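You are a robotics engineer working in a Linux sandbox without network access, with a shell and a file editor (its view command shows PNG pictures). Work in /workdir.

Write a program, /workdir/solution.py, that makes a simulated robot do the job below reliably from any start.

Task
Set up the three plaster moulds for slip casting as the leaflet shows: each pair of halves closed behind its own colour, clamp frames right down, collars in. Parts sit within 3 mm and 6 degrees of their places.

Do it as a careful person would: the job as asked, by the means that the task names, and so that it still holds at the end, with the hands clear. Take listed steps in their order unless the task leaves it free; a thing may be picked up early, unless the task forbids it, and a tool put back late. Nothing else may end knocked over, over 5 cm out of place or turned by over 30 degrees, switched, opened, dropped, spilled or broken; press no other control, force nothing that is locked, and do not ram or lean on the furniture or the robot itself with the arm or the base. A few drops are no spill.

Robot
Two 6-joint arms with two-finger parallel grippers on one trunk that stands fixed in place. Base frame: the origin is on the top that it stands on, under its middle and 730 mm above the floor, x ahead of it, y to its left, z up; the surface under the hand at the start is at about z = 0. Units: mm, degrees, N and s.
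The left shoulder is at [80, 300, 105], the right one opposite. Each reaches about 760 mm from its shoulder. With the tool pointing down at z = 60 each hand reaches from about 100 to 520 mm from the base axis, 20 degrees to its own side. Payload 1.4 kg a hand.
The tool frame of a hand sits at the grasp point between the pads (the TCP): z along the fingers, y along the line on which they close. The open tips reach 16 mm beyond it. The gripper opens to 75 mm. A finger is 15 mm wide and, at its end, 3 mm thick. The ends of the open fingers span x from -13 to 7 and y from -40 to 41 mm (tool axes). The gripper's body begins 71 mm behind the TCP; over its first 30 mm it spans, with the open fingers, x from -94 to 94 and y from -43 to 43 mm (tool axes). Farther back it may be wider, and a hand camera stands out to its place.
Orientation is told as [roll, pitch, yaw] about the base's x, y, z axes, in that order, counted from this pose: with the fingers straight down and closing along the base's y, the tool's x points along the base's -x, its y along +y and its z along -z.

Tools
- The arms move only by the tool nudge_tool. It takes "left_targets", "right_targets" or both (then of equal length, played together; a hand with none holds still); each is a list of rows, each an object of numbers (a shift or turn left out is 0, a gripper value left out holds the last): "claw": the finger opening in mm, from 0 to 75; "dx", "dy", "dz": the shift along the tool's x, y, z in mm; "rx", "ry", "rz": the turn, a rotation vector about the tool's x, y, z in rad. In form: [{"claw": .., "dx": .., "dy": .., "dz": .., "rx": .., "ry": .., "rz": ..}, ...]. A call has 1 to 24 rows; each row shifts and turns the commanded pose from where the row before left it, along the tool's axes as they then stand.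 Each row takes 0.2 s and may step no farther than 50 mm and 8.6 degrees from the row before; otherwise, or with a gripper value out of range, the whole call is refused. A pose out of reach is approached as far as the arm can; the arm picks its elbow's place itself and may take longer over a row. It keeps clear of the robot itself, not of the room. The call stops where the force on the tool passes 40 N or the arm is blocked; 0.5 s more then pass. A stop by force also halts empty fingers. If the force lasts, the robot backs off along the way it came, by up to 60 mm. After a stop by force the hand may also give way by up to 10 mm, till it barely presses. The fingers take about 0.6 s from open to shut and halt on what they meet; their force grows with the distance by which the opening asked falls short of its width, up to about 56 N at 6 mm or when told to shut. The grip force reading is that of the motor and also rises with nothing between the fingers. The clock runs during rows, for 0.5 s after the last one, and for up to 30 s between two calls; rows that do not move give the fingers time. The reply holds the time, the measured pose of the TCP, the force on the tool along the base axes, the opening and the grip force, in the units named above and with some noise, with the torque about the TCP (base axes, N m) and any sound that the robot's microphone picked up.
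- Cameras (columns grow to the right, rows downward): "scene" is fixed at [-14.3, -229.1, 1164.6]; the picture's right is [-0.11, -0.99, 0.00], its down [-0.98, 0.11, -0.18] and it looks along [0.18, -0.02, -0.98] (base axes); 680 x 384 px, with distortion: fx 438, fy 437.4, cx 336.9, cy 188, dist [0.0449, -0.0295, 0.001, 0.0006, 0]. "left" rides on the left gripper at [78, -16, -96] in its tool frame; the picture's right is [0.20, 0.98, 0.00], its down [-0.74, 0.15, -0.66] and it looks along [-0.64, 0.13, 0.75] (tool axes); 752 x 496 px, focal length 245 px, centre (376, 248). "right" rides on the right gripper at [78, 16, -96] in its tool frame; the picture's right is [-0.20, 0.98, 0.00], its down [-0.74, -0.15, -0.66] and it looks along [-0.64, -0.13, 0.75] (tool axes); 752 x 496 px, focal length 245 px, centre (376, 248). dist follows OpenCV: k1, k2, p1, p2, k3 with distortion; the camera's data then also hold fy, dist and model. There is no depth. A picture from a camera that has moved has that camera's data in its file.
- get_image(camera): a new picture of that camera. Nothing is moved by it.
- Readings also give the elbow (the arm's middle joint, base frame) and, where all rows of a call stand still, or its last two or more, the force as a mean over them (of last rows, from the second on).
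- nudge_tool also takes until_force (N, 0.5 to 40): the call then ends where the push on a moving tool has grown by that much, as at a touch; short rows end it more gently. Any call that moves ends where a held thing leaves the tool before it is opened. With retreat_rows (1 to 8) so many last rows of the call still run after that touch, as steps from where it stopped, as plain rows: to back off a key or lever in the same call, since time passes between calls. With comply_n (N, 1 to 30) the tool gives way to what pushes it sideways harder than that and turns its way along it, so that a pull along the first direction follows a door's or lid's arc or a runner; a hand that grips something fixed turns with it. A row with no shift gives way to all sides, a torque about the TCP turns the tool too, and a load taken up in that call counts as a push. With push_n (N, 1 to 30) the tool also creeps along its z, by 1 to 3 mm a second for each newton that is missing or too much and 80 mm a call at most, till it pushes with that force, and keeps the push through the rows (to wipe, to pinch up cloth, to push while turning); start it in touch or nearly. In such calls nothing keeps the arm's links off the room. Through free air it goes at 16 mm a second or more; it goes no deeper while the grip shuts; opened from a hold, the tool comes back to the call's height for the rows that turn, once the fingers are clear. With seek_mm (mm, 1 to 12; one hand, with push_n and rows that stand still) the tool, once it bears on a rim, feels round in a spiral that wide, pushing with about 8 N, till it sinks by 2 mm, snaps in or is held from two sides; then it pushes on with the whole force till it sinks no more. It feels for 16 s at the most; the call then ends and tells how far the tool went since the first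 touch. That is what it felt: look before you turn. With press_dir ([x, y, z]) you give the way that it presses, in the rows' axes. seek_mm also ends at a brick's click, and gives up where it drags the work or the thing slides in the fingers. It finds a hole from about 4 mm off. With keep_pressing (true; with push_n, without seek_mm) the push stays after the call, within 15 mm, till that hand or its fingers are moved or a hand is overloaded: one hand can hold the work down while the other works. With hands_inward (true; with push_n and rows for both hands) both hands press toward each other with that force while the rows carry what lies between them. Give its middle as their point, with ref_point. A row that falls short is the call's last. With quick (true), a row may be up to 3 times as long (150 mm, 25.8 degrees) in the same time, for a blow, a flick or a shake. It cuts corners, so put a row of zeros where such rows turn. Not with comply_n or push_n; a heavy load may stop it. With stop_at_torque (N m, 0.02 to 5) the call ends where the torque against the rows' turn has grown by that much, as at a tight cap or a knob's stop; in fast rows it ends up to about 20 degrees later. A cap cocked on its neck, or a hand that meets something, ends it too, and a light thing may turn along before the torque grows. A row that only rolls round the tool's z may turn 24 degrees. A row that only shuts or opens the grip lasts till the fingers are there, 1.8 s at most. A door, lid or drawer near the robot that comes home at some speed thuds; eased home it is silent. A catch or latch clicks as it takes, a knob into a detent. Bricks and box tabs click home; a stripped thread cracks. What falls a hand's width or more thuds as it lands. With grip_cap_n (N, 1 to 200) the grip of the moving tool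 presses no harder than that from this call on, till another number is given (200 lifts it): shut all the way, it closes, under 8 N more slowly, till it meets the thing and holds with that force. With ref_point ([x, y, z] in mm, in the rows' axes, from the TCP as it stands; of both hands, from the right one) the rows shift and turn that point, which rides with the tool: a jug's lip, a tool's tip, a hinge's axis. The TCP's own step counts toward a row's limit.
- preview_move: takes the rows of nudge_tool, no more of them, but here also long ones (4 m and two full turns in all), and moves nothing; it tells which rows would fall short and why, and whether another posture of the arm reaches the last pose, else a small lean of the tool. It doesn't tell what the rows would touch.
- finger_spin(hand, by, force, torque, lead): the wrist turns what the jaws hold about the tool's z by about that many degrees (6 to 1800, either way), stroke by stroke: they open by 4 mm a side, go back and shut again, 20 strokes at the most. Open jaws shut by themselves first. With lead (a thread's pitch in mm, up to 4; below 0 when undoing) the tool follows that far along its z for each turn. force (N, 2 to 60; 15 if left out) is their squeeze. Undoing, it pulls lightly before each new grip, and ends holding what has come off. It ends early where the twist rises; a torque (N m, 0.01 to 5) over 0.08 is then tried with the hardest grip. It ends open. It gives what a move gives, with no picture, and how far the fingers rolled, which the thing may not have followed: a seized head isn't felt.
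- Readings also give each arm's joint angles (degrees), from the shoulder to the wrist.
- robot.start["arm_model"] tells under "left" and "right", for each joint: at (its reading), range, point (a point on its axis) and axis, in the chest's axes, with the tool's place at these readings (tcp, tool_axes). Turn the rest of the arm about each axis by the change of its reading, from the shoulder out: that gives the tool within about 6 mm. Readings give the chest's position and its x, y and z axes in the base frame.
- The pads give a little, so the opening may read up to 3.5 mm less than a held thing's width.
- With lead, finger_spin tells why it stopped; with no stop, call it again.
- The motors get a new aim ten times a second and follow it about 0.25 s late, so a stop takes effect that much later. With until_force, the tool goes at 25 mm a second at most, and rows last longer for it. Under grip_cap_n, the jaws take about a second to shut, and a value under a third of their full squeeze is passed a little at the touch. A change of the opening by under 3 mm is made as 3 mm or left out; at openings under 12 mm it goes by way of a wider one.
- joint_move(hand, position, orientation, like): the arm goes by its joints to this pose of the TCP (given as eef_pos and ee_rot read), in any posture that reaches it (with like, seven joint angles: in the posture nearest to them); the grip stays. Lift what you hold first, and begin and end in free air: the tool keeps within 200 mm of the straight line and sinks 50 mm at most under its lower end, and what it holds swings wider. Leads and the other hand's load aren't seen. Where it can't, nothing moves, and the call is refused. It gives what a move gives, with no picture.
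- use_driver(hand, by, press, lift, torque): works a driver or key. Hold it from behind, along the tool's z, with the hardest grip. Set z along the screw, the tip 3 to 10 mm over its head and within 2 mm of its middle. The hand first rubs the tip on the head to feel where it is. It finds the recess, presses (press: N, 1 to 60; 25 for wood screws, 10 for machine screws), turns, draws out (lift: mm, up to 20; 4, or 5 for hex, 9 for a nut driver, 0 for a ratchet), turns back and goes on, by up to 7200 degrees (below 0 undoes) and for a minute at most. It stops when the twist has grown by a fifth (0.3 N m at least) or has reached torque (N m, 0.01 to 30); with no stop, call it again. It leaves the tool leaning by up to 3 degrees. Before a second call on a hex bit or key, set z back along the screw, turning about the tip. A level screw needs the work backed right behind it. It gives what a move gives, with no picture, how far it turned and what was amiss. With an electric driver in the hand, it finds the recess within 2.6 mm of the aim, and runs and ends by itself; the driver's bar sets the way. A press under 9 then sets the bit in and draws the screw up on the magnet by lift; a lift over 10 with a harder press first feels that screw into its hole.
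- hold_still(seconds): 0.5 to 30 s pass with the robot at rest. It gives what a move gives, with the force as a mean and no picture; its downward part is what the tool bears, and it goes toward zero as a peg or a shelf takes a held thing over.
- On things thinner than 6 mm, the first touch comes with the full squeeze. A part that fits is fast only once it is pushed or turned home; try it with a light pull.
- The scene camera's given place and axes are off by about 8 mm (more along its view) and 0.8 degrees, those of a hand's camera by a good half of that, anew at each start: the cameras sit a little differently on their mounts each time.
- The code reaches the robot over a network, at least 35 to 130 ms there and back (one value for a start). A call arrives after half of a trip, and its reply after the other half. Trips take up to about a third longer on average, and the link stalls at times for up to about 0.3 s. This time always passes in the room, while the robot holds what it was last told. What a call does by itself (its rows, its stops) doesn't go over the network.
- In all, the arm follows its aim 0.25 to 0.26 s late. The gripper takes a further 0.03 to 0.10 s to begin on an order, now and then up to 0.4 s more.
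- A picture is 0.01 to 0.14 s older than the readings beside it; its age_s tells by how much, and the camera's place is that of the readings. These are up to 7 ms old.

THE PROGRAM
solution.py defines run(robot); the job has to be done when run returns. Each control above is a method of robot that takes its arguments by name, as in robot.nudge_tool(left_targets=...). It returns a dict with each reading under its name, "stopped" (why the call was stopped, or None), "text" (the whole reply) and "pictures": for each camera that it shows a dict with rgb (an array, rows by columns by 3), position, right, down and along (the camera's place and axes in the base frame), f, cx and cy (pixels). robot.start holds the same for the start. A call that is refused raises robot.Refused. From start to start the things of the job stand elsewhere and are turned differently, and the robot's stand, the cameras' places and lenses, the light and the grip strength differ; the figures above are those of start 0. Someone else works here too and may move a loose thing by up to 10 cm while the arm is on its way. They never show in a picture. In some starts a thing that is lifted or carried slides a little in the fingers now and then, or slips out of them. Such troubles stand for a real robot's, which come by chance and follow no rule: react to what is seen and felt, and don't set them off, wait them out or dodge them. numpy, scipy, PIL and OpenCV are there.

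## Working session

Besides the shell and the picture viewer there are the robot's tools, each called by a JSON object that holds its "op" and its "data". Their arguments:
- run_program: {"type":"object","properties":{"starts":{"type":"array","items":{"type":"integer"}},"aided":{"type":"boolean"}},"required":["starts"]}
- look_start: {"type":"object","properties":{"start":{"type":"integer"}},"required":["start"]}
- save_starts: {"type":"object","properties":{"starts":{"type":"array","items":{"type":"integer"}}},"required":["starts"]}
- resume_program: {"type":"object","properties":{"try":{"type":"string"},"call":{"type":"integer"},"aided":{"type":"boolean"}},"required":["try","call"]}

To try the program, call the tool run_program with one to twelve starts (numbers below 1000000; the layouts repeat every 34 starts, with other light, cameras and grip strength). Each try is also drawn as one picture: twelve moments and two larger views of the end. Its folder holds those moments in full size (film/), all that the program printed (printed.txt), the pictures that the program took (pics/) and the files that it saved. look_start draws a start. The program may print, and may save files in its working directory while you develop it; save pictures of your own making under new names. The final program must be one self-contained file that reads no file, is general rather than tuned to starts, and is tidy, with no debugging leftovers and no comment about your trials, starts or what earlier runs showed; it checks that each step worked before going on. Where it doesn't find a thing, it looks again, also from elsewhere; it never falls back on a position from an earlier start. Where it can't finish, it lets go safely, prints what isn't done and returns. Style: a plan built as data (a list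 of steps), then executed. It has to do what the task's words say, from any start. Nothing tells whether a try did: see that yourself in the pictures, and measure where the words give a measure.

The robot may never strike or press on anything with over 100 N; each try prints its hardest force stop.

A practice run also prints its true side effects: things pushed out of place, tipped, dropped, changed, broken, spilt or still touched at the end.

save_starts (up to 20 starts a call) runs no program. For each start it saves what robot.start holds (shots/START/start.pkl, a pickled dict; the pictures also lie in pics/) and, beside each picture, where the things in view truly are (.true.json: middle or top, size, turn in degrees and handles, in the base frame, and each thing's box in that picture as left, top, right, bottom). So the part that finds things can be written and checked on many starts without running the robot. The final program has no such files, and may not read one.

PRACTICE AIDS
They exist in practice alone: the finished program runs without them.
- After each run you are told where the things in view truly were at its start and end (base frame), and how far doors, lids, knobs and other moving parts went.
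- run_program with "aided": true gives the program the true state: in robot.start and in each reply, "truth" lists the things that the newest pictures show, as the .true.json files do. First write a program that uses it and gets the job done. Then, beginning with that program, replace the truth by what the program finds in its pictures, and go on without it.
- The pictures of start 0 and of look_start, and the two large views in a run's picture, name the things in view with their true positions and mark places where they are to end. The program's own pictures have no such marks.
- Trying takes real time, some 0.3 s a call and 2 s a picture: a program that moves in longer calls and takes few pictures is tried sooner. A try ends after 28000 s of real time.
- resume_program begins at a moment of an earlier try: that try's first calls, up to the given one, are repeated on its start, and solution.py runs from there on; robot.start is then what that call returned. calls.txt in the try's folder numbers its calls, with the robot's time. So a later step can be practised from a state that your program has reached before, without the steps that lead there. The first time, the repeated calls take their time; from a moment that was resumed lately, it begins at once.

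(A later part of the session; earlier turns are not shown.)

```bash
cd /workdir && cat src/i_hands.py
```

```text
# ---------------------------------------------------------------- picking and placing

class Trouble(Exception):
    """A move did not go as meant."""


class NoWay(Trouble):
    """A move was not begun, since something is in the way."""


SURVEY = [(0, 300, 205, 14, 0), (0, 170, 200, 14, 0), (45, 170, 200, 14, 0), (90, 170, 200, 14, 0),
          (45, 280, 205, 14, 0), (45, 260, 205, 14, 110), (-10, 280, 205, 14, 70), (-40, 280, 205, 14, 0),
          (-45, 170, 200, 14, 0), (-90, 170, 200, 14, 0), (-45, 230, 205, 14, -110)]
PARKED = (45, 270, 205, 14, 0)
SQUEEZES = (30, 56)
AT_BITE = pose(BITE)


def slack(across, height, tilt, yaw):
    return np.array([across, across, height, tilt * DEG, tilt * DEG, yaw * DEG])


class Load:
    """A thing in the fingers. It may swing between the pads and now and then slides, but stays flat against them."""
    DISTRUST = 6                      # picture after picture has the same faults

    def __init__(self, thing, move, held):
        self.thing, self.move, self.pose, thing.absent = thing, move, held, True
        self.doubt, self.origin = self.play(1), thing.pose @ move.twin
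        self.misses = 0               # how often in a row it did not show as it should

    def about_bite(self, doubt):
        arm = lever(self.pose[:3, 3] - BITE)
        return arm @ doubt @ arm.T

    def play(self, scale):
        return self.about_bite(spread((scale, 0.4, scale), (0.5, 1.5 * scale, 0.5)))

    def follow(self, view, things):
        """Mends its pose in the tool's axes by a picture."""
        shape, axes, seen = self.thing.shape, in_axes(view.mount), inv(view.mount) @ self.pose
        near, own = in_front(view, shape, view.camera @ seen, things), axes @ self.doubt @ axes.T
        fit = fit_shape(view, shape, seen, (seen, self.DISTRUST * np.linalg.inv(own)), near, (3, 2, 2))
        if fit.support < 0.72:
            slid = max((track(view, shape, seen, axes @ self.play(scale) @ axes.T, near) for scale in (1.5, 4)),
                       key=lambda f: f.support)
            if slid.support > max(0.55, 1.25 * fit.support):
                fit, own = slid, axes @ self.play(1.5) @ axes.T
                log("== SLID", show(offset(self.pose, view.mount @ fit.seen)))  #DEV
        log("load", round(fit.support, 2), show(offset(self.pose, view.mount @ fit.seen)))  #DEV
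        self.misses = 0 if fit.support > 0.5 else self.misses + 1
        if not self.misses:
            self.pose = view.mount @ fit.seen
            self.doubt = axes.T @ np.linalg.inv(np.linalg.inv(own) + fit.info / self.DISTRUST) @ axes
        self.doubt = self.doubt + self.about_bite(spread((0.07, 0.04, 0.07), (0.07, 0.7, 0.07)))


class Hands:
    """Moves the arms, one at a time, by what their cameras see."""

    def __init__(self, robot):
        self.arms = [Arm(robot, hand) for hand in HANDS]
        self.world = World(self.arms)
        self.sight = Sight(robot, self.world)
        self.arm = self.load = self.aimed = None

    def go(self, path, **options):
        stopped = drive({self.arm: path}, **options)
        if self.load and self.arm.opening < self.load.move.grip.width - 9:
            thing, thing.pose = self.load.thing, self.world.tool(self.arm) @ self.load.pose
            self.load = self.aimed = None
            thing.lose()
            raise Trouble(f"the {thing.shape.name} slipped out")
        if stopped:
            raise Trouble(f"the {self.arm.hand} arm was stopped: {stopped}")

    def travel(self, goal, **options):
        """Takes the working arm to a posture, around whatever is in the way."""
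        arm, other = sorted(self.arms, key=lambda arm: arm is not self.arm)
        points = hand_points(round(arm.opening / 5) * 5)
        if self.load:
            points = np.vstack([points, apply(self.load.pose, shape_points(self.load.thing.shape))])
        paths = transits(self.world, Terrain(self.sight, (), other), arm, goal, points, 0 if self.load else 120)
        path = next((path for path in paths if "would meet" not in arm.preview(path, options.get("claw"))), None)
        if path is None:
            raise NoWay("there is no free way")
        log("travel", arm.hand, [arm.linkage.tool(q)[:3, 3].round() for q in path])  #DEV
        self.go([q for q in path for _ in range(2)], stride=32 if self.load else 45, **options)

    def over(self, arm, tool, height):
        """A posture so high over a pose of the tool: straight over it, if the wrist allows."""
        high = raised(tool, height)
        q = self.world.posture(arm, high)
        if arm.linkage.room(q) < 3 * DEG or norm(offset(self.world.tool(arm, q), high)) > 1:
            q = aloft(arm.linkage, self.world.posture(arm, tool), high[2, 3])
        return q

    def permits(self, arm, tool, opening):
        """Whether the robot would take the parked arm down to a pose."""
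        top = self.over(arm, tool, 65)
        path = [aloft(arm.linkage, q, 200, inward) for q, inward in ((arm.aim, 0), (top, 0), (top, 1))]
        path += [top, *(self.world.posture(arm, raised(tool, height)) for height in (25, 0))]
        return "short" not in arm.preview(path, opening)

    def risk(self, arm, tool, opening):
        """The cost of a pose at which the robot would balk, or nearly, for coming too close to its own body."""
        if headroom(self.world, arm, reading(self.world, arm, tool[None]), hand_points(opening))[0] > 100:
            return 0
        for known, risk in arm.risks:
            if (np.abs(offset(known, tool)) < slack(2, 2, 2, 2)).all():
                return risk
        self.use(None)
        stand = min([0 * X, *(other.linkage.base for other in self.arms)], key=lambda base: norm(base - tool[:3, 3]))
        nearer = shifted(tool, 5 * unit((stand - tool[:3, 3]) * (1, 1, 0)) - 4 * Z)
        risk = np.inf if not self.permits(arm, tool, opening) else 0 if self.permits(arm, nearer, opening) else 6
        log("== risk", arm.hand, tool[:3, 3].round(), tool[:3, 2].round(1), risk)  #DEV
        arm.risks.append((tool, risk))
        return risk

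    def use(self, arm):
        """Makes an arm the working one, and parks the other."""
        if self.arm not in (None, arm):
            self.travel(lookout(self.arm.linkage, *PARKED), claw=75)
        self.arm = arm

    def survey(self):
        """Both cameras look over their halves of the table, and visit its middle at different times."""
        views = []
        for stands in zip(SURVEY, SURVEY[:1] + SURVEY[:0:-1]):
            paths = {arm: [lookout(arm.linkage, *stand)] for arm, stand in zip(self.arms, stands)}
            if not views:
                for arm, path in paths.items():
                    path.insert(0, np.r_[arm.q[0], path[0][1:5], arm.q[5]])
            drive(paths, claw=75, rest=2)
            views += [self.sight.snap(arm) for arm in self.arms]
        drive({arm: [lookout(arm.linkage, *PARKED)] for arm in self.arms})
        return views

    def views_of(self, spot, count, *first):
        """Looks at a spot from several sides, one by one."""
        stands = viewpoints(self.world, Terrain(self.sight), spot, count, [self.arm] if self.load else self.arms)
        for arm, q in sorted(stands, key=lambda stand: stand[0] is not self.arm):
            with contextlib.suppress(NoWay):
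                self.use(arm)
                self.travel(q, claw=None if self.load else 75, rest=2)
                yield self.look(*first)

    def look(self, *first):
        """Takes a picture with the working hand; gives it with the fits of the things in it."""
        view, hiders = self.sight.snap(self.arm), []
        if self.load:
            self.load.follow(view, self.world.things)
            hiders = [(self.load.thing.shape, inv(view.mount) @ self.load.pose)]
        for bed in self.world.things:
            if bed.shape is BED_SHAPE and any(thing is bed or thing.rides_on(bed) for thing in first):
                self.world.loosen(bed, self.sight.sway(bed))
        fits = self.sight.follow(view, first, hiders)
        for shape, seen in hiders:
            view.free &= ~view.painted(shape.corners, seen, 3)
        if self.load and self.load.misses == 3:
            raise Trouble(f"what the fingers hold does not look like the {self.load.thing.shape.name}")
        return view, fits

    @property
    def frame(self):
        """What the hand is steered by: its load, or else the point between its fingertips."""
        return self.load.pose if self.load else AT_BITE

    def error(self, goal):
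        return offset(self.world.tool(self.arm) @ self.frame, goal)

    def height(self, goal):
        return -self.error(goal)[2]

    def steer(self, goal, within, drag=0.0, stride=12, rest=3, **options):
        """A short, straight move to the goal. With a drag, the wrist aims that far past it, to overcome friction."""
        tool = self.world.tool(self.arm)
        q, start = self.world.posture(self.arm, goal, self.frame, within), tool @ self.frame
        if self.arm.linkage.room(q) < -2 * DEG or np.abs(q - self.arm.q).max() > 45 * DEG:
            raise Trouble("the goal is out of reach")
        slopes = lever(start[:3, 3] - tool[:3, 3]) @ self.arm.linkage.jacobian(q)
        q[3:] += np.linalg.solve(slopes[[0, 1, 5], 3:], drag * unit((goal - start)[:3, 3] * (1, 1, 0)))
        path = [q]
        if norm(goal[:3, 3] - start[:3, 3]) > 30:
            path.insert(0, self.world.posture(self.arm, stepped(start, offset(start, goal) / 2), self.frame))
        log("steer", show(offset(start, goal)), ((q - self.arm.link) / DEG).round(2), drag or "")  #DEV
        self.go(path, stride=stride, rest=rest, **options)

    def align(self, goal, within, watched, tries=4):
        """Steers and looks until the hand is at the goal, which is worked out anew after each look."""
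        for _ in range(tries):
            if (np.abs(self.error(goal())) < within).all():
                break
            self.steer(goal(), within)
            self.look(*watched)
        log("aligned", show(self.error(goal())))  #DEV
        return (np.abs(self.error(goal())) < 2.5 * within).all()

    def rise(self, by, **options):
        """Draws the hand up along its pads, as far as the wrist allows."""
        tool = self.world.tool(self.arm)
        path = [self.world.posture(self.arm, raised(tool, height)) for height in np.linspace(0, by, 5)[1:]]
        path = [q for q in path if self.arm.linkage.room(q) > DEG and np.abs(q - self.arm.q).max() < 45 * DEG]
        if len(path) < 4:
            path.append(aloft(self.arm.linkage, path[-1] if path else self.arm.link, tool[2, 3] + by))
        self.go(path, stride=15, **options)

    def back_off(self):
        """Draws the hand up from wherever a move went wrong, and shuns the pose that it was making for."""
        if self.aimed is not None:
            self.arm.shunned.append(self.aimed)
            self.aimed = None
        with contextlib.suppress(Trouble):
            if self.arm and self.world.tool(self.arm)[2, 3] < 180:
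                self.rise(45, rest=2)

    def confirm(self, whole, doubt):
        """Looks whether a thing is still there, though it may have been shifted by so much."""
        for thing in whole.members:
            self.world.loosen(thing, doubt)
        view, fits = self.look(*whole.members)
        for thing in set(whole.members) & set(fits):
            fit, near = fits[thing], in_front(view, thing.shape, thing.pose, set(self.world.things) - {thing})
            log("confirm", fit.support, view.likeness(thing.shape, fit, near))  #DEV
            if (fit.support < 0.35 and fit.length > 100 if thing.shape is BED_SHAPE
                    else fit.support < 0.45 or view.likeness(thing.shape, fit, near) < 0.1):
                thing.lose()
                self.aimed = None
                raise Trouble(f"the {thing.shape.name} is not where it was")

    def straddle(self, thing, move):
        """Brings the open fingers down on both sides of a thing."""
        def goal(height=0.0):
            return raised(thing.pose @ move.twin @ move.grip.pose, height) @ AT_BITE

        def clear():
            return ((apply(thing.pose, thing.shape.outline) - goal()[:3, 3]) @ upward(goal())).max() + 10

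        self.aimed, paired = goal() @ inv(AT_BITE), len(thing.shape.parts) > 1
        self.travel(self.over(self.arm, self.aimed, clear() + 45), claw=move.grip.opening, rest=2)
        self.confirm(thing, spread((4, 4, 0.2), (0.2, 0.2, 4)) / (1 + 5 * paired))
        self.steer(goal(clear() + 6), None, stride=20)
        self.confirm(thing, spread((1.5, 1.5, 0.2), (0.2, 0.2, 1.5)) / (1 + 5 * paired))
        if not self.align(lambda: goal(clear() + 6), slack(2.5, 6, 3, 3), thing.members, 3):
            raise Trouble(f"the fingers can't be brought over the {thing.shape.name}")
        self.steer(goal(1), None)
        self.confirm(thing, spread((1, 1, 0.2), (0.2, 0.2, 1)) / (1 + 5 * paired))
        if not self.align(goal, slack(0.9, 2, 2, 1.2) if paired else slack(1.4, 1.6, 3, 2.5), thing.members, 3):
            raise Trouble(f"the fingers don't get down beside the {thing.shape.name}")

    def grasp(self, thing, move):
        """Takes hold of a thing and gives its pose in the tool's axes; None if the fingers don't close to its width."""
        self.use(move.arm)
        self.straddle(thing, move)
        grip = move.grip
        bite, meant = inv(thing.pose @ move.twin) @ self.world.tool(self.arm) @ AT_BITE, grip.pose @ AT_BITE
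        across = meant[:3, 1].round()
        bite = shifted(bite, across * (across @ (meant - bite)[:3, 3]))
        for squeeze in SQUEEZES:
            self.go([self.arm.link], claw=0, rest=4, free=False, grip_cap_n=squeeze)
            excess = self.arm.opening - grip.width
            log("closed", self.arm.opening, show(in_axes(meant) @ offset(meant, bite)))  #DEV
            if -6 < excess < (0.3 if grip.width > 40 else 4.5):
                if excess < 0.3:
                    bite[:3, :3] = aligning(bite[:3, 1], across) @ bite[:3, :3]
                return AT_BITE @ inv(bite)
        self.let_go(grip)
        return None

    def lift(self):
        self.rise(28, rest=2)
        self.look()

    def let_go(self, grip):
        self.load = None
        self.go([], free=False)
        self.go([self.arm.link], claw=grip.opening, rest=3, free=False)

    def release(self, place, doubt, base=None):
        """Opens the fingers, draws back and looks whether the thing has come to rest where it should."""
        thing, tool = self.load.thing, self.world.tool(self.arm)
        self.world.put(thing, place, doubt, base)
        self.let_go(self.load.move.grip)
        self.rise(apply(thing.pose, thing.shape.outline)[:, 2].max() - apply(tool, BITE)[2] + 25, rest=2)
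        self.aimed = None
        self.confirm(thing, spread(0.1, 0.1))

    def bring(self, goal, height):
        """Carries the load to some height over the goal."""
        self.aimed = goal @ inv(self.frame)
        self.travel(self.world.posture(self.arm, shifted(goal, height * Z), self.frame), rest=2)

    def press(self, goal, watched, drag=0.0):
        """Aims the load at a goal that it may not get to; the arm's own give makes the push."""
        self.steer(goal, slack(0.5, 1, 2.5, 1), drag, stride=5, free=False)
        self.look(*watched)

    def set_down(self, goal):
        """Stands the load on level ground."""
        self.bring(goal, 22)
        self.look()
        self.align(lambda: shifted(goal, 7 * Z), slack(5, 3, 2, 6), (), 2)
        goal = shifted(goal, -self.error(goal)[:3] * (1, 1, 0))
        for push in (2.5, 5):
            self.press(shifted(goal, -push * Z), ())
            if self.height(goal) < 1.2:
                break
        thing = self.load.thing
        self.release(self.world.tool(self.arm) @ self.load.pose, spread((1.5, 1.5, 2), 2.5))
        self.world.put(thing, *self.sight.seat(thing.shape, thing.pose))

    def lay_down(self):
        """Lowers the load where it is, until it touches, and lets it go."""
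        held = self.world.tool(self.arm) @ self.load.pose
        drops = np.linspace(0, apply(held, self.load.thing.shape.outline)[:, 2].min() + 10, 6)[1:]
        drive({self.arm: [self.world.posture(self.arm, shifted(held, -drop * Z), self.frame) for drop in drops]},
              free=False, until_force=10)
        self.let_go(self.load.move.grip)
        self.rise(70)

    def arc(self):
        """The load's step as the shoulder alone lowers it by a millimetre, and the shoulder's turn for that."""
        arm = self.world.tool(self.arm)[:3, :3] @ self.frame[:3, 3]
        slope = lever(arm) @ self.arm.linkage.jacobian(self.arm.q)[:, 1]
        return slope / -slope[2], 1 / -slope[2]

    def poise(self, goal, watched, tilt, highest):
        """Holds the load a little over the goal, just where the shoulder alone would lower it there."""
        def over():
            height = self.height(goal())
            return stepped(goal(), -self.arc()[0] * (height if 1.5 < height < highest else (1.5 + highest) / 2))

        self.align(over, slack(0.55, 1.4, tilt, 0.8), watched, 5)

    def dip(self, by, watched):
        """Lowers the load by the shoulder alone: the other joints stay at rest, so that it does not stray."""
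        q = self.arm.link
        q[1] += by * self.arc()[1]
        log("dip", round(by, 1))  #DEV
        self.go([q], stride=4, rest=2, free=False)
        self.look(*watched)

    def land(self, goal, within, watched):
        """Stands the load on its foot; where it comes down too far off, lifts it and tries again."""
        for attempt in range(5):
            log("landing", attempt, show(in_axes(goal()) @ self.error(goal())))  #DEV
            if (np.abs(self.error(goal())) < slack(within, 1.3, 2.5, 1.5) * (1 + max(0, attempt - 1) / 4)).all():
                return
            if attempt < 4:
                self.poise(goal, watched, 1.5, 4.5)
                self.dip(self.height(goal()) + 2.5, watched)
                if self.height(goal()) > 1.2:
                    self.dip(self.height(goal()) + 4, watched)
        raise Trouble(f"the {self.load.thing.shape.name} does not come down in its place")

    def sink(self, goal, depth, watched):
        """Lowers the load step by step. On the rim it is dragged toward its goal; further down it is pushed harder."""
        self.dip(self.height(goal()) - depth + 5.5, watched)
        before, stuck = depth - 1.5, 0
        for _ in range(10):
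            height = self.height(goal())
            stuck, before = stuck + 1 if height > before - 1 else 0, height
            log("sinking", stuck, show(self.error(goal())))  #DEV
            if height < 1 + 0.8 * stuck and height < depth / 2:
                return True
            if stuck > 2:
                break
            if height > depth - 3:
                self.press(goal() @ pose((height - 3 - 2 * stuck) * Z), watched, 2 * stuck)
            else:
                self.press(goal() @ pose((max(height - 8, -2.5) - 3 * stuck) * Z), watched)
        return False

    def insert(self, goal, depth, watched, tries):
        """Lowers the load into or over what takes it.

        Where it lands on the rim, tries again nearer to the camera and farther off, as distance is what shows least.
        """
        bed, far = watched[0], unit(self.world.camera(self.arm)[:3, 2] @ goal()[:3, :3] * (1, 1, 0))
        for aside in [0 * far, -1.3 * far, 1.3 * far, 0 * far, -2.3 * far][:tries]:
            self.poise(lambda: goal() @ pose(aside + depth * Z), watched, 2, 6)
            if any(part.misses > 1 for part in watched if len(part.shape.parts) > 1):
                break
            on_bed = inv(bed.pose) @ goal() @ pose(aside)
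            if self.sink(lambda: bed.pose @ on_bed, depth, watched):
                return True
        return False
```

```bash
cd /workdir && cat src/j_job.py
```

```text
# ---------------------------------------------------------------- the job

SEARCHED = [np.array([x, y, 20.0]) for x in (60, 230, 400) for y in range(-500, 501, 200)]
LEVEL = np.array([1, 1, 0, 0, 0, 1])
NUDGED = spread((2, 2, 0.1), (0.05, 0.05, 0.7))     # how far the bed may have gone since it was last seen


class Job:
    PATIENCE = 12                     # troubles without getting any further, before it gives up

    def __init__(self, robot, stages):
        self.hands, self.stages = Hands(robot), stages
        self.world, self.sight = self.hands.world, self.hands.sight
        self.done, self.placed, self.doubted = set(), {}, set()
        self.redone = dict.fromkeys(POCKETS, 0)
        self.chance = np.random.default_rng(0)

    @property
    def bed(self):
        return next((thing for thing in self.world.things if thing.shape is BED_SHAPE), None)

    def step(self, stage, colour):
        return next((s for steps in self.stages for s in steps if (s.stage, s.colour) == (stage, colour)), None)

    def mould(self, colour):
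        return [thing for step, thing in self.placed.items() if step.colour == colour]

    def loose(self):
        return [thing for thing in self.world.things if thing.shape.radius < 100 and not thing.absent
                and thing not in self.placed.values()]

    def strays(self):
        """The loose things that lie on the bed, the topmost first."""
        back, bounds = inv(self.bed.pose), np.ptp(BED_SHAPE.outline[:, :2], axis=0) / 2 + 5
        return sorted((t for t in self.loose() if (np.abs(apply(back, t.centre) - BED_SHAPE.centre)[:2] < bounds).all()),
                      key=lambda t: -t.centre[2])

    def misfit(self, step, thing, place=None):
        """How a thing lies against the step's place, in the bed's axes."""
        seen = inv(self.bed.pose) @ (thing.pose if place is None else place)
        errors = np.array([offset(step.place, seen @ twin) for twin in thing.shape.twins])
        return errors[np.abs(errors[:, 5]).argmin()] * (1, 1, 1, 1, 1, thing.shape is not COLLAR_SHAPE)

    def sits(self, step, thing, leeway=0.0):
        """Whether a thing is in the step's place; a half may still have some way to go."""
        error = self.misfit(step, thing)
        return (not thing.lost and not (step.pairs and thing.misses > 2)
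                and norm(error[:2]) < 2.9 + 2 * bool(step.gap) + leeway and -4 < error[2] < 2.6 + leeway
                and max(norm(error[3:5]), abs(error[5])) < (4.5 + leeway) * DEG)

    def base(self, step):
        """What the step's part comes to stand on."""
        stage = "foot" if step.gap else step.fits
        return self.placed.get(self.step(stage, step.colour), self.bed)

    def rocks(self, colour):
        """Whether a load in that pocket may tip the bed over the board's edge, one way or the other."""
        depth = on_board(self.sight.board.pose, apply(self.bed.pose, POCKETS[colour] * X))
        return depth > -10 if angle(self.bed.pose[:3, 2], Z) > 1.5 * DEG else depth < 10

    def goal(self, step):
        """The step's place, lined up with the part that it has to fit."""
        other = self.step(step.fits, step.colour)
        shift = LEVEL * self.misfit(other, self.placed[other]) if other else np.zeros(6)
        shift[:2] *= max(0, 1 - step.give / (norm(shift[:2]) + 1e-9))
        shift[5] *= step.fits != "foot"
        return self.bed.pose @ stepped(step.place, shift) @ pose(-step.gap * X)

    def take_stock(self):
        views = self.hands.survey()
        self.sight.settle(views)
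        self.sight.take_stock(views)
        self.sight.cloth = self.sight.clutter(views)
        log_scene(self)  #DEV

    def search(self, shape, near=None):
        """Looks for a thing of that shape: first around a place where it was, then all over the table."""
        spots = [(spot + self.chance.uniform(-50, 50, 3) * (1, 1, 0), 2) for spot in SEARCHED]
        if near is not None:
            spots = [(np.r_[near[:2], 20], 5), *sorted(spots, key=lambda spot: norm(spot[0] - near))]
        views, wanted = [], self.sight.missing()[shape]
        for spot, count in spots:
            for i, (view, _) in enumerate(self.hands.views_of(spot, count)):
                views = views[-11:] + [view]
                if len(views) > 1:
                    self.sight.take_stock(views, POSSIBLE if len(views) > 3 else SURE, True, i in (2, 4))
                if self.sight.missing().get(shape, 0) < wanted:
                    log_scene(self)  #DEV
                    return
        raise Trouble(f"a {shape.name} is nowhere to be seen")

    def recover(self, thing):
        """Looks for a thing that has left its place; it may have knocked against what stood near."""
        log("== LOST", thing.shape.name, thing.centre.round())  #DEV
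        riders = {rider: inv(thing.pose) @ rider.pose for rider in self.placed.values() if thing is self.bed}
        for rider in riders:
            rider.absent = True
        for other in self.loose():
            if norm((other.centre - thing.centre)[:2]) < 120:
                self.world.loosen(other, spread((3, 3, 0.2), (0.2, 0.2, 4)))
        self.doubted.update(step.colour for step, part in self.placed.items()
                            if part in riders or norm((part.centre - thing.centre)[:2]) < 130)
        self.search(thing.shape, thing.centre)
        for rider, place in riders.items():
            self.world.put(rider, thing.pose @ place, spread((1, 1, 0.2), (0.2, 0.2, 1.5)), rider.base)

    def halves(self, colour):
        return [self.step("left half", colour), self.step("right half", colour)]

    def join(self, step, couple):
        """From now on, the two halves of a mould count as one thing."""
        self.world.things = [thing for thing in self.world.things if thing not in couple.members]
        for half in self.halves(step.colour):
            del self.placed[half]
        return self.world.add(step.shape, couple.pose, spread((1, 1, 0.3), 0.5), self.base(step))

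    def split(self, step, pair):
        """A pair that may have come apart counts as two halves again."""
        log("== SPLIT", step.colour)  #DEV
        self.world.things.remove(pair)
        for half in self.halves(step.colour):
            place = pair.pose @ pose(turn=half.place[:3, :3]) @ pose(-0.5 * X)
            self.placed[half] = self.world.add(half.shape, place, spread((2, 1, 0.5), (0.5, 0.5, 2)), self.base(half))
        self.doubted.add(step.colour)

    def undo(self, step):
        """Strikes off a step, and the later ones of the same mould."""
        log("== UNDO", step)  #DEV
        order = [other for steps in self.stages for other in steps if other.colour == step.colour]
        for other in reversed(order[order.index(step):]):
            self.done.discard(other)
            self.placed.pop(other, None)
            for pair in [thing for thing in self.world.things if other.pairs and thing.shape is other.shape]:
                self.split(other, pair)

    def inspect(self, colour):
        """Looks at a mould from two sides, and strikes off the steps whose parts are not in their places."""
        spot = apply(self.bed.pose, (POCKETS[colour], 0, 50))
        things = self.mould(colour) + [thing for thing in self.strays() if norm((thing.centre - spot)[:2]) < 50]
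        uppers = [thing for thing in things if thing.shape is not FOOT_SHAPE] or things
        plays = {thing: step.play for step, thing in self.placed.items()}
        self.world.loosen(self.bed, NUDGED)
        for thing in uppers:
            play = min(1.5, plays.get(thing, np.inf) / 3)
            self.world.loosen(thing, spread((play, play, 0.8), (0.5, 0.5, 1.3 * play)))
        looks = [fits for _, fits in self.hands.views_of(spot, 2, self.bed, *uppers)]
        if not looks:
            raise Trouble(f"the {colour} mould can't be looked at")
        for thing in uppers:
            if max((fits[thing].support for fits in looks if thing in fits), default=1) < 0.45:
                thing.lose()
        self.doubted.discard(colour)
        for step, thing in list(self.placed.items()):
            if step.colour == colour: log("== SEEN", step, show(self.misfit(step, thing)), [round(f[thing].support, 2) for f in looks if thing in f])  #DEV
            if thing in uppers and step in self.done and not self.sits(step, thing, 0.3 * min(self.redone[colour], 3)):
                self.redone[colour] += 1
                self.undo(step)

    def candidates(self, steps):
        """The things that the steps could be done with, and those on the bed that have to be cleared away first."""
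        strays, shapes = self.strays(), [step.shape for step in steps]
        if steps[0].pairs and not strays:
            return [Couple(step.shape, [self.placed[half] for half in self.halves(step.colour)]) for step in steps], []
        wanted = [thing for thing in strays or self.loose() if thing.shape in shapes]
        return wanted, [thing for thing in strays if thing not in wanted
                        or sum(norm((thing.centre - other.centre)[:2]) < 60 for other in strays) > 1]

    def placings(self, things, steps, daring):
        """For each of the things and each step that it suits: the cost, the next move, the thing and the step."""
        for thing in things:
            router = Router(self.sight, thing, self.hands.risk, daring)
            for step in (step for step in steps if step.shape is thing.shape):
                move = router.route(ending(router, step, self.bed.pose @ step.place, self.mould(step.colour)))
                if move:
                    yield move.cost + 6 * self.rocks(step.colour), move, thing, step

    def removals(self, things, daring):
        """The same for moves that take the things out of the way."""
        for thing in things:
            move = Router(self.sight, thing, self.hands.risk, daring).removal()
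            if move:
                yield move.cost, move, thing, None

    def choose(self, steps):
        """The cheapest next move for any of the steps, with its thing and its step; or one that clears the way."""
        wanted, blocking = self.candidates(steps)
        near = [thing for thing in self.loose() if any(0 < norm(thing.centre - w.centre) < 100 for w in wanted)]
        for daring in (False, True):
            options = [*self.placings([] if blocking else wanted, steps, daring)]
            options = options or [*self.removals(blocking[:1] or near, daring)]
            if options:
                return min(options, key=lambda option: option[0])[1:]
        for thing in set(blocking[:1] or wanted) & set(self.loose()):
            thing.lose()
        raise Trouble(f"there is no way to do the {steps[0]}")

    def take(self, move, thing, step):
        """Gets a thing into the fingers; two halves are pressed shut by that, and become a pair."""
        couple = isinstance(thing, Couple)
        if couple:
            self.doubted.add(step.colour)
        held = self.hands.grasp(thing, move)
        if held is None:
            if couple:
                self.undo(self.step("right half", step.colour))
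            else:
                thing.lose()
            raise Trouble(f"the {thing.shape.name} was not gripped well")
        self.hands.load = Load(self.join(step, thing) if couple else thing, move, held)

    def do(self, move, thing, step):
        hands, bed = self.hands, self.bed
        log("== DO", step or thing.shape.name, move.arm.hand, move.final, round(move.cost, 1), thing.centre.round(), round(angle(move.grip.pose[:3, 2], -Z) / DEG), move.grip.width); log_scene(self, 0)  #DEV
        self.take(move, thing, step)
        thing = hands.load.thing
        if not move.final:
            hands.lift()
            return hands.set_down(move.goal)
        side = min(thing.shape.twins, key=lambda twin: norm(offset(bed.pose @ step.place @ twin, move.goal)[3:]))
        watched = [bed, *self.mould(step.colour)]

        def goal():
            return self.goal(step) @ side

        if (np.abs(hands.error(goal())) < slack(6, 6, 10, 10)).all():
            hands.look(*watched)
        else:
            hands.lift()
            hands.bring(goal() @ pose(-step.slide * X), max(step.depth + 16, 22))
            hands.confirm(bed, NUDGED)
            if step.slide:
                hands.align(lambda: goal() @ pose((-step.slide / 3, 0, 3.5)), slack(2, 2, 2, 2), watched, 1)
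        self.doubted.add(step.colour)
        if not step.depth:
            hands.land(goal, 1.4 if step.gap else 1.0, watched)
        elif not hands.insert(goal, step.depth, watched, 3 if step.shape is FRAME_SHAPE else 5):
            if step.shape is FRAME_SHAPE:
                self.undo(self.step(step.fits, step.colour))
            raise Trouble(f"the {step} does not go in")
        base = self.base(step)
        self.world.loosen(bed, NUDGED / 8)
        for part in watched[1:]:
            if part.shape is not FOOT_SHAPE and part.base.shape is FOOT_SHAPE:
                self.world.loosen(part, spread((1, 1, 0.05), (0.05, 0.05, 1)))
        aside, play = np.clip(-in_axes(goal()) @ hands.error(goal()), -step.play, step.play), min(1, step.play * 0.7)
        hands.release(goal() @ stepped(np.eye(4), LEVEL * aside), spread((play, play, 1.2), (1, 1, 1.5)), base)
        log("== RESULT", step, show(self.misfit(step, thing)), [show(self.misfit(s, t)) for s, t in self.placed.items() if t in watched[2:]])  #DEV
        self.done.add(step)
        self.placed[step] = thing
        if all(self.sits(other, part) for other, part in self.placed.items() if other.colour == step.colour):
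            self.doubted.discard(step.colour)
            seated = bed.pose @ stepped(step.place, LEVEL * self.misfit(step, thing))
            self.world.put(thing, seated, spread((0.8 * play, 0.8 * play, 0.3), (0.3, 0.3, 1.2)), base)

    def put_away(self):
        """Sets the load down on free ground, or else where it came from; it has to be made out afresh there."""
        load = self.hands.load
        load.thing.pose = self.world.tool(self.hands.arm) @ load.pose
        place = Router(self.sight, load.thing, self.hands.risk).refuge(load.move)
        log("== PUT AWAY", place is not None and place[:3, 3].round())  #DEV
        self.hands.set_down(load.origin if place is None else place)
        if not self.bed.lost:
            load.thing.lose()

    def advance(self, steps):
        """Puts right what a trouble has left, or else does the next thing toward these steps."""
        for thing in self.loose():
            if thing.misses > 2:
                thing.lose()
        for colour, shape in PAIR_SHAPES.items():
            if any(thing.lost and thing.shape is shape for thing in self.world.things):
                return self.undo(self.step("closed pair", colour))
        lost = [thing for thing in self.world.things if thing.lost]
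        unseen = [step.shape for step in steps if step.shape in self.sight.missing()]
        if not self.bed:
            self.search(BED_SHAPE)
        elif self.bed.lost:
            self.recover(self.bed)
        elif self.hands.load:
            self.put_away()
        elif self.doubted:
            self.inspect(min(self.doubted))
        elif lost:
            self.recover(lost[0])
        elif unseen:
            self.search(unseen[0])
        elif not steps[0].shape:
            self.inspect(steps[0].colour)
            self.done.update(steps[:self.open_steps() == steps])
        else:
            self.do(*self.choose(steps))

    def open_steps(self):
        """What is left of the first stage that is not done."""
        return next(filter(None, ([step for step in steps if step not in self.done] for steps in self.stages)), [])

    def run(self):
        self.take_stock()
        troubles = furthest = 0
        while (self.open_steps() or self.doubted) and troubles < self.PATIENCE:
            before = len(self.done)
            try:
                self.advance(self.open_steps())
                troubles += len(self.done) < before
            except Trouble as trouble:
                log("== TROUBLE", trouble); log_scene(self, 0)  #DEV
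                troubles += 1
                self.hands.back_off()
            if len(self.done) > furthest:
                troubles, furthest = 0, len(self.done)
        self.finish()

    def finish(self):
        """Leaves the hands empty and clear, and tells what is not done."""
        for action in (self.put_away, self.hands.lay_down):
            with contextlib.suppress(Trouble):
                if self.hands.load:
                    action()
        with contextlib.suppress(Trouble):
            self.hands.use(None)
        undone = [str(step) for stage in self.stages for step in stage
                  if step not in self.done or step in self.placed and not self.sits(step, self.placed[step], 0.3)]
        undone += [f"a new look at the {colour} mould" for colour in sorted(self.doubted)]
        print(f"Not done: {', '.join(undone)}." if undone else "All three moulds are set up.")


def run(robot):
    Job(robot, leaflet_steps()).run()
```

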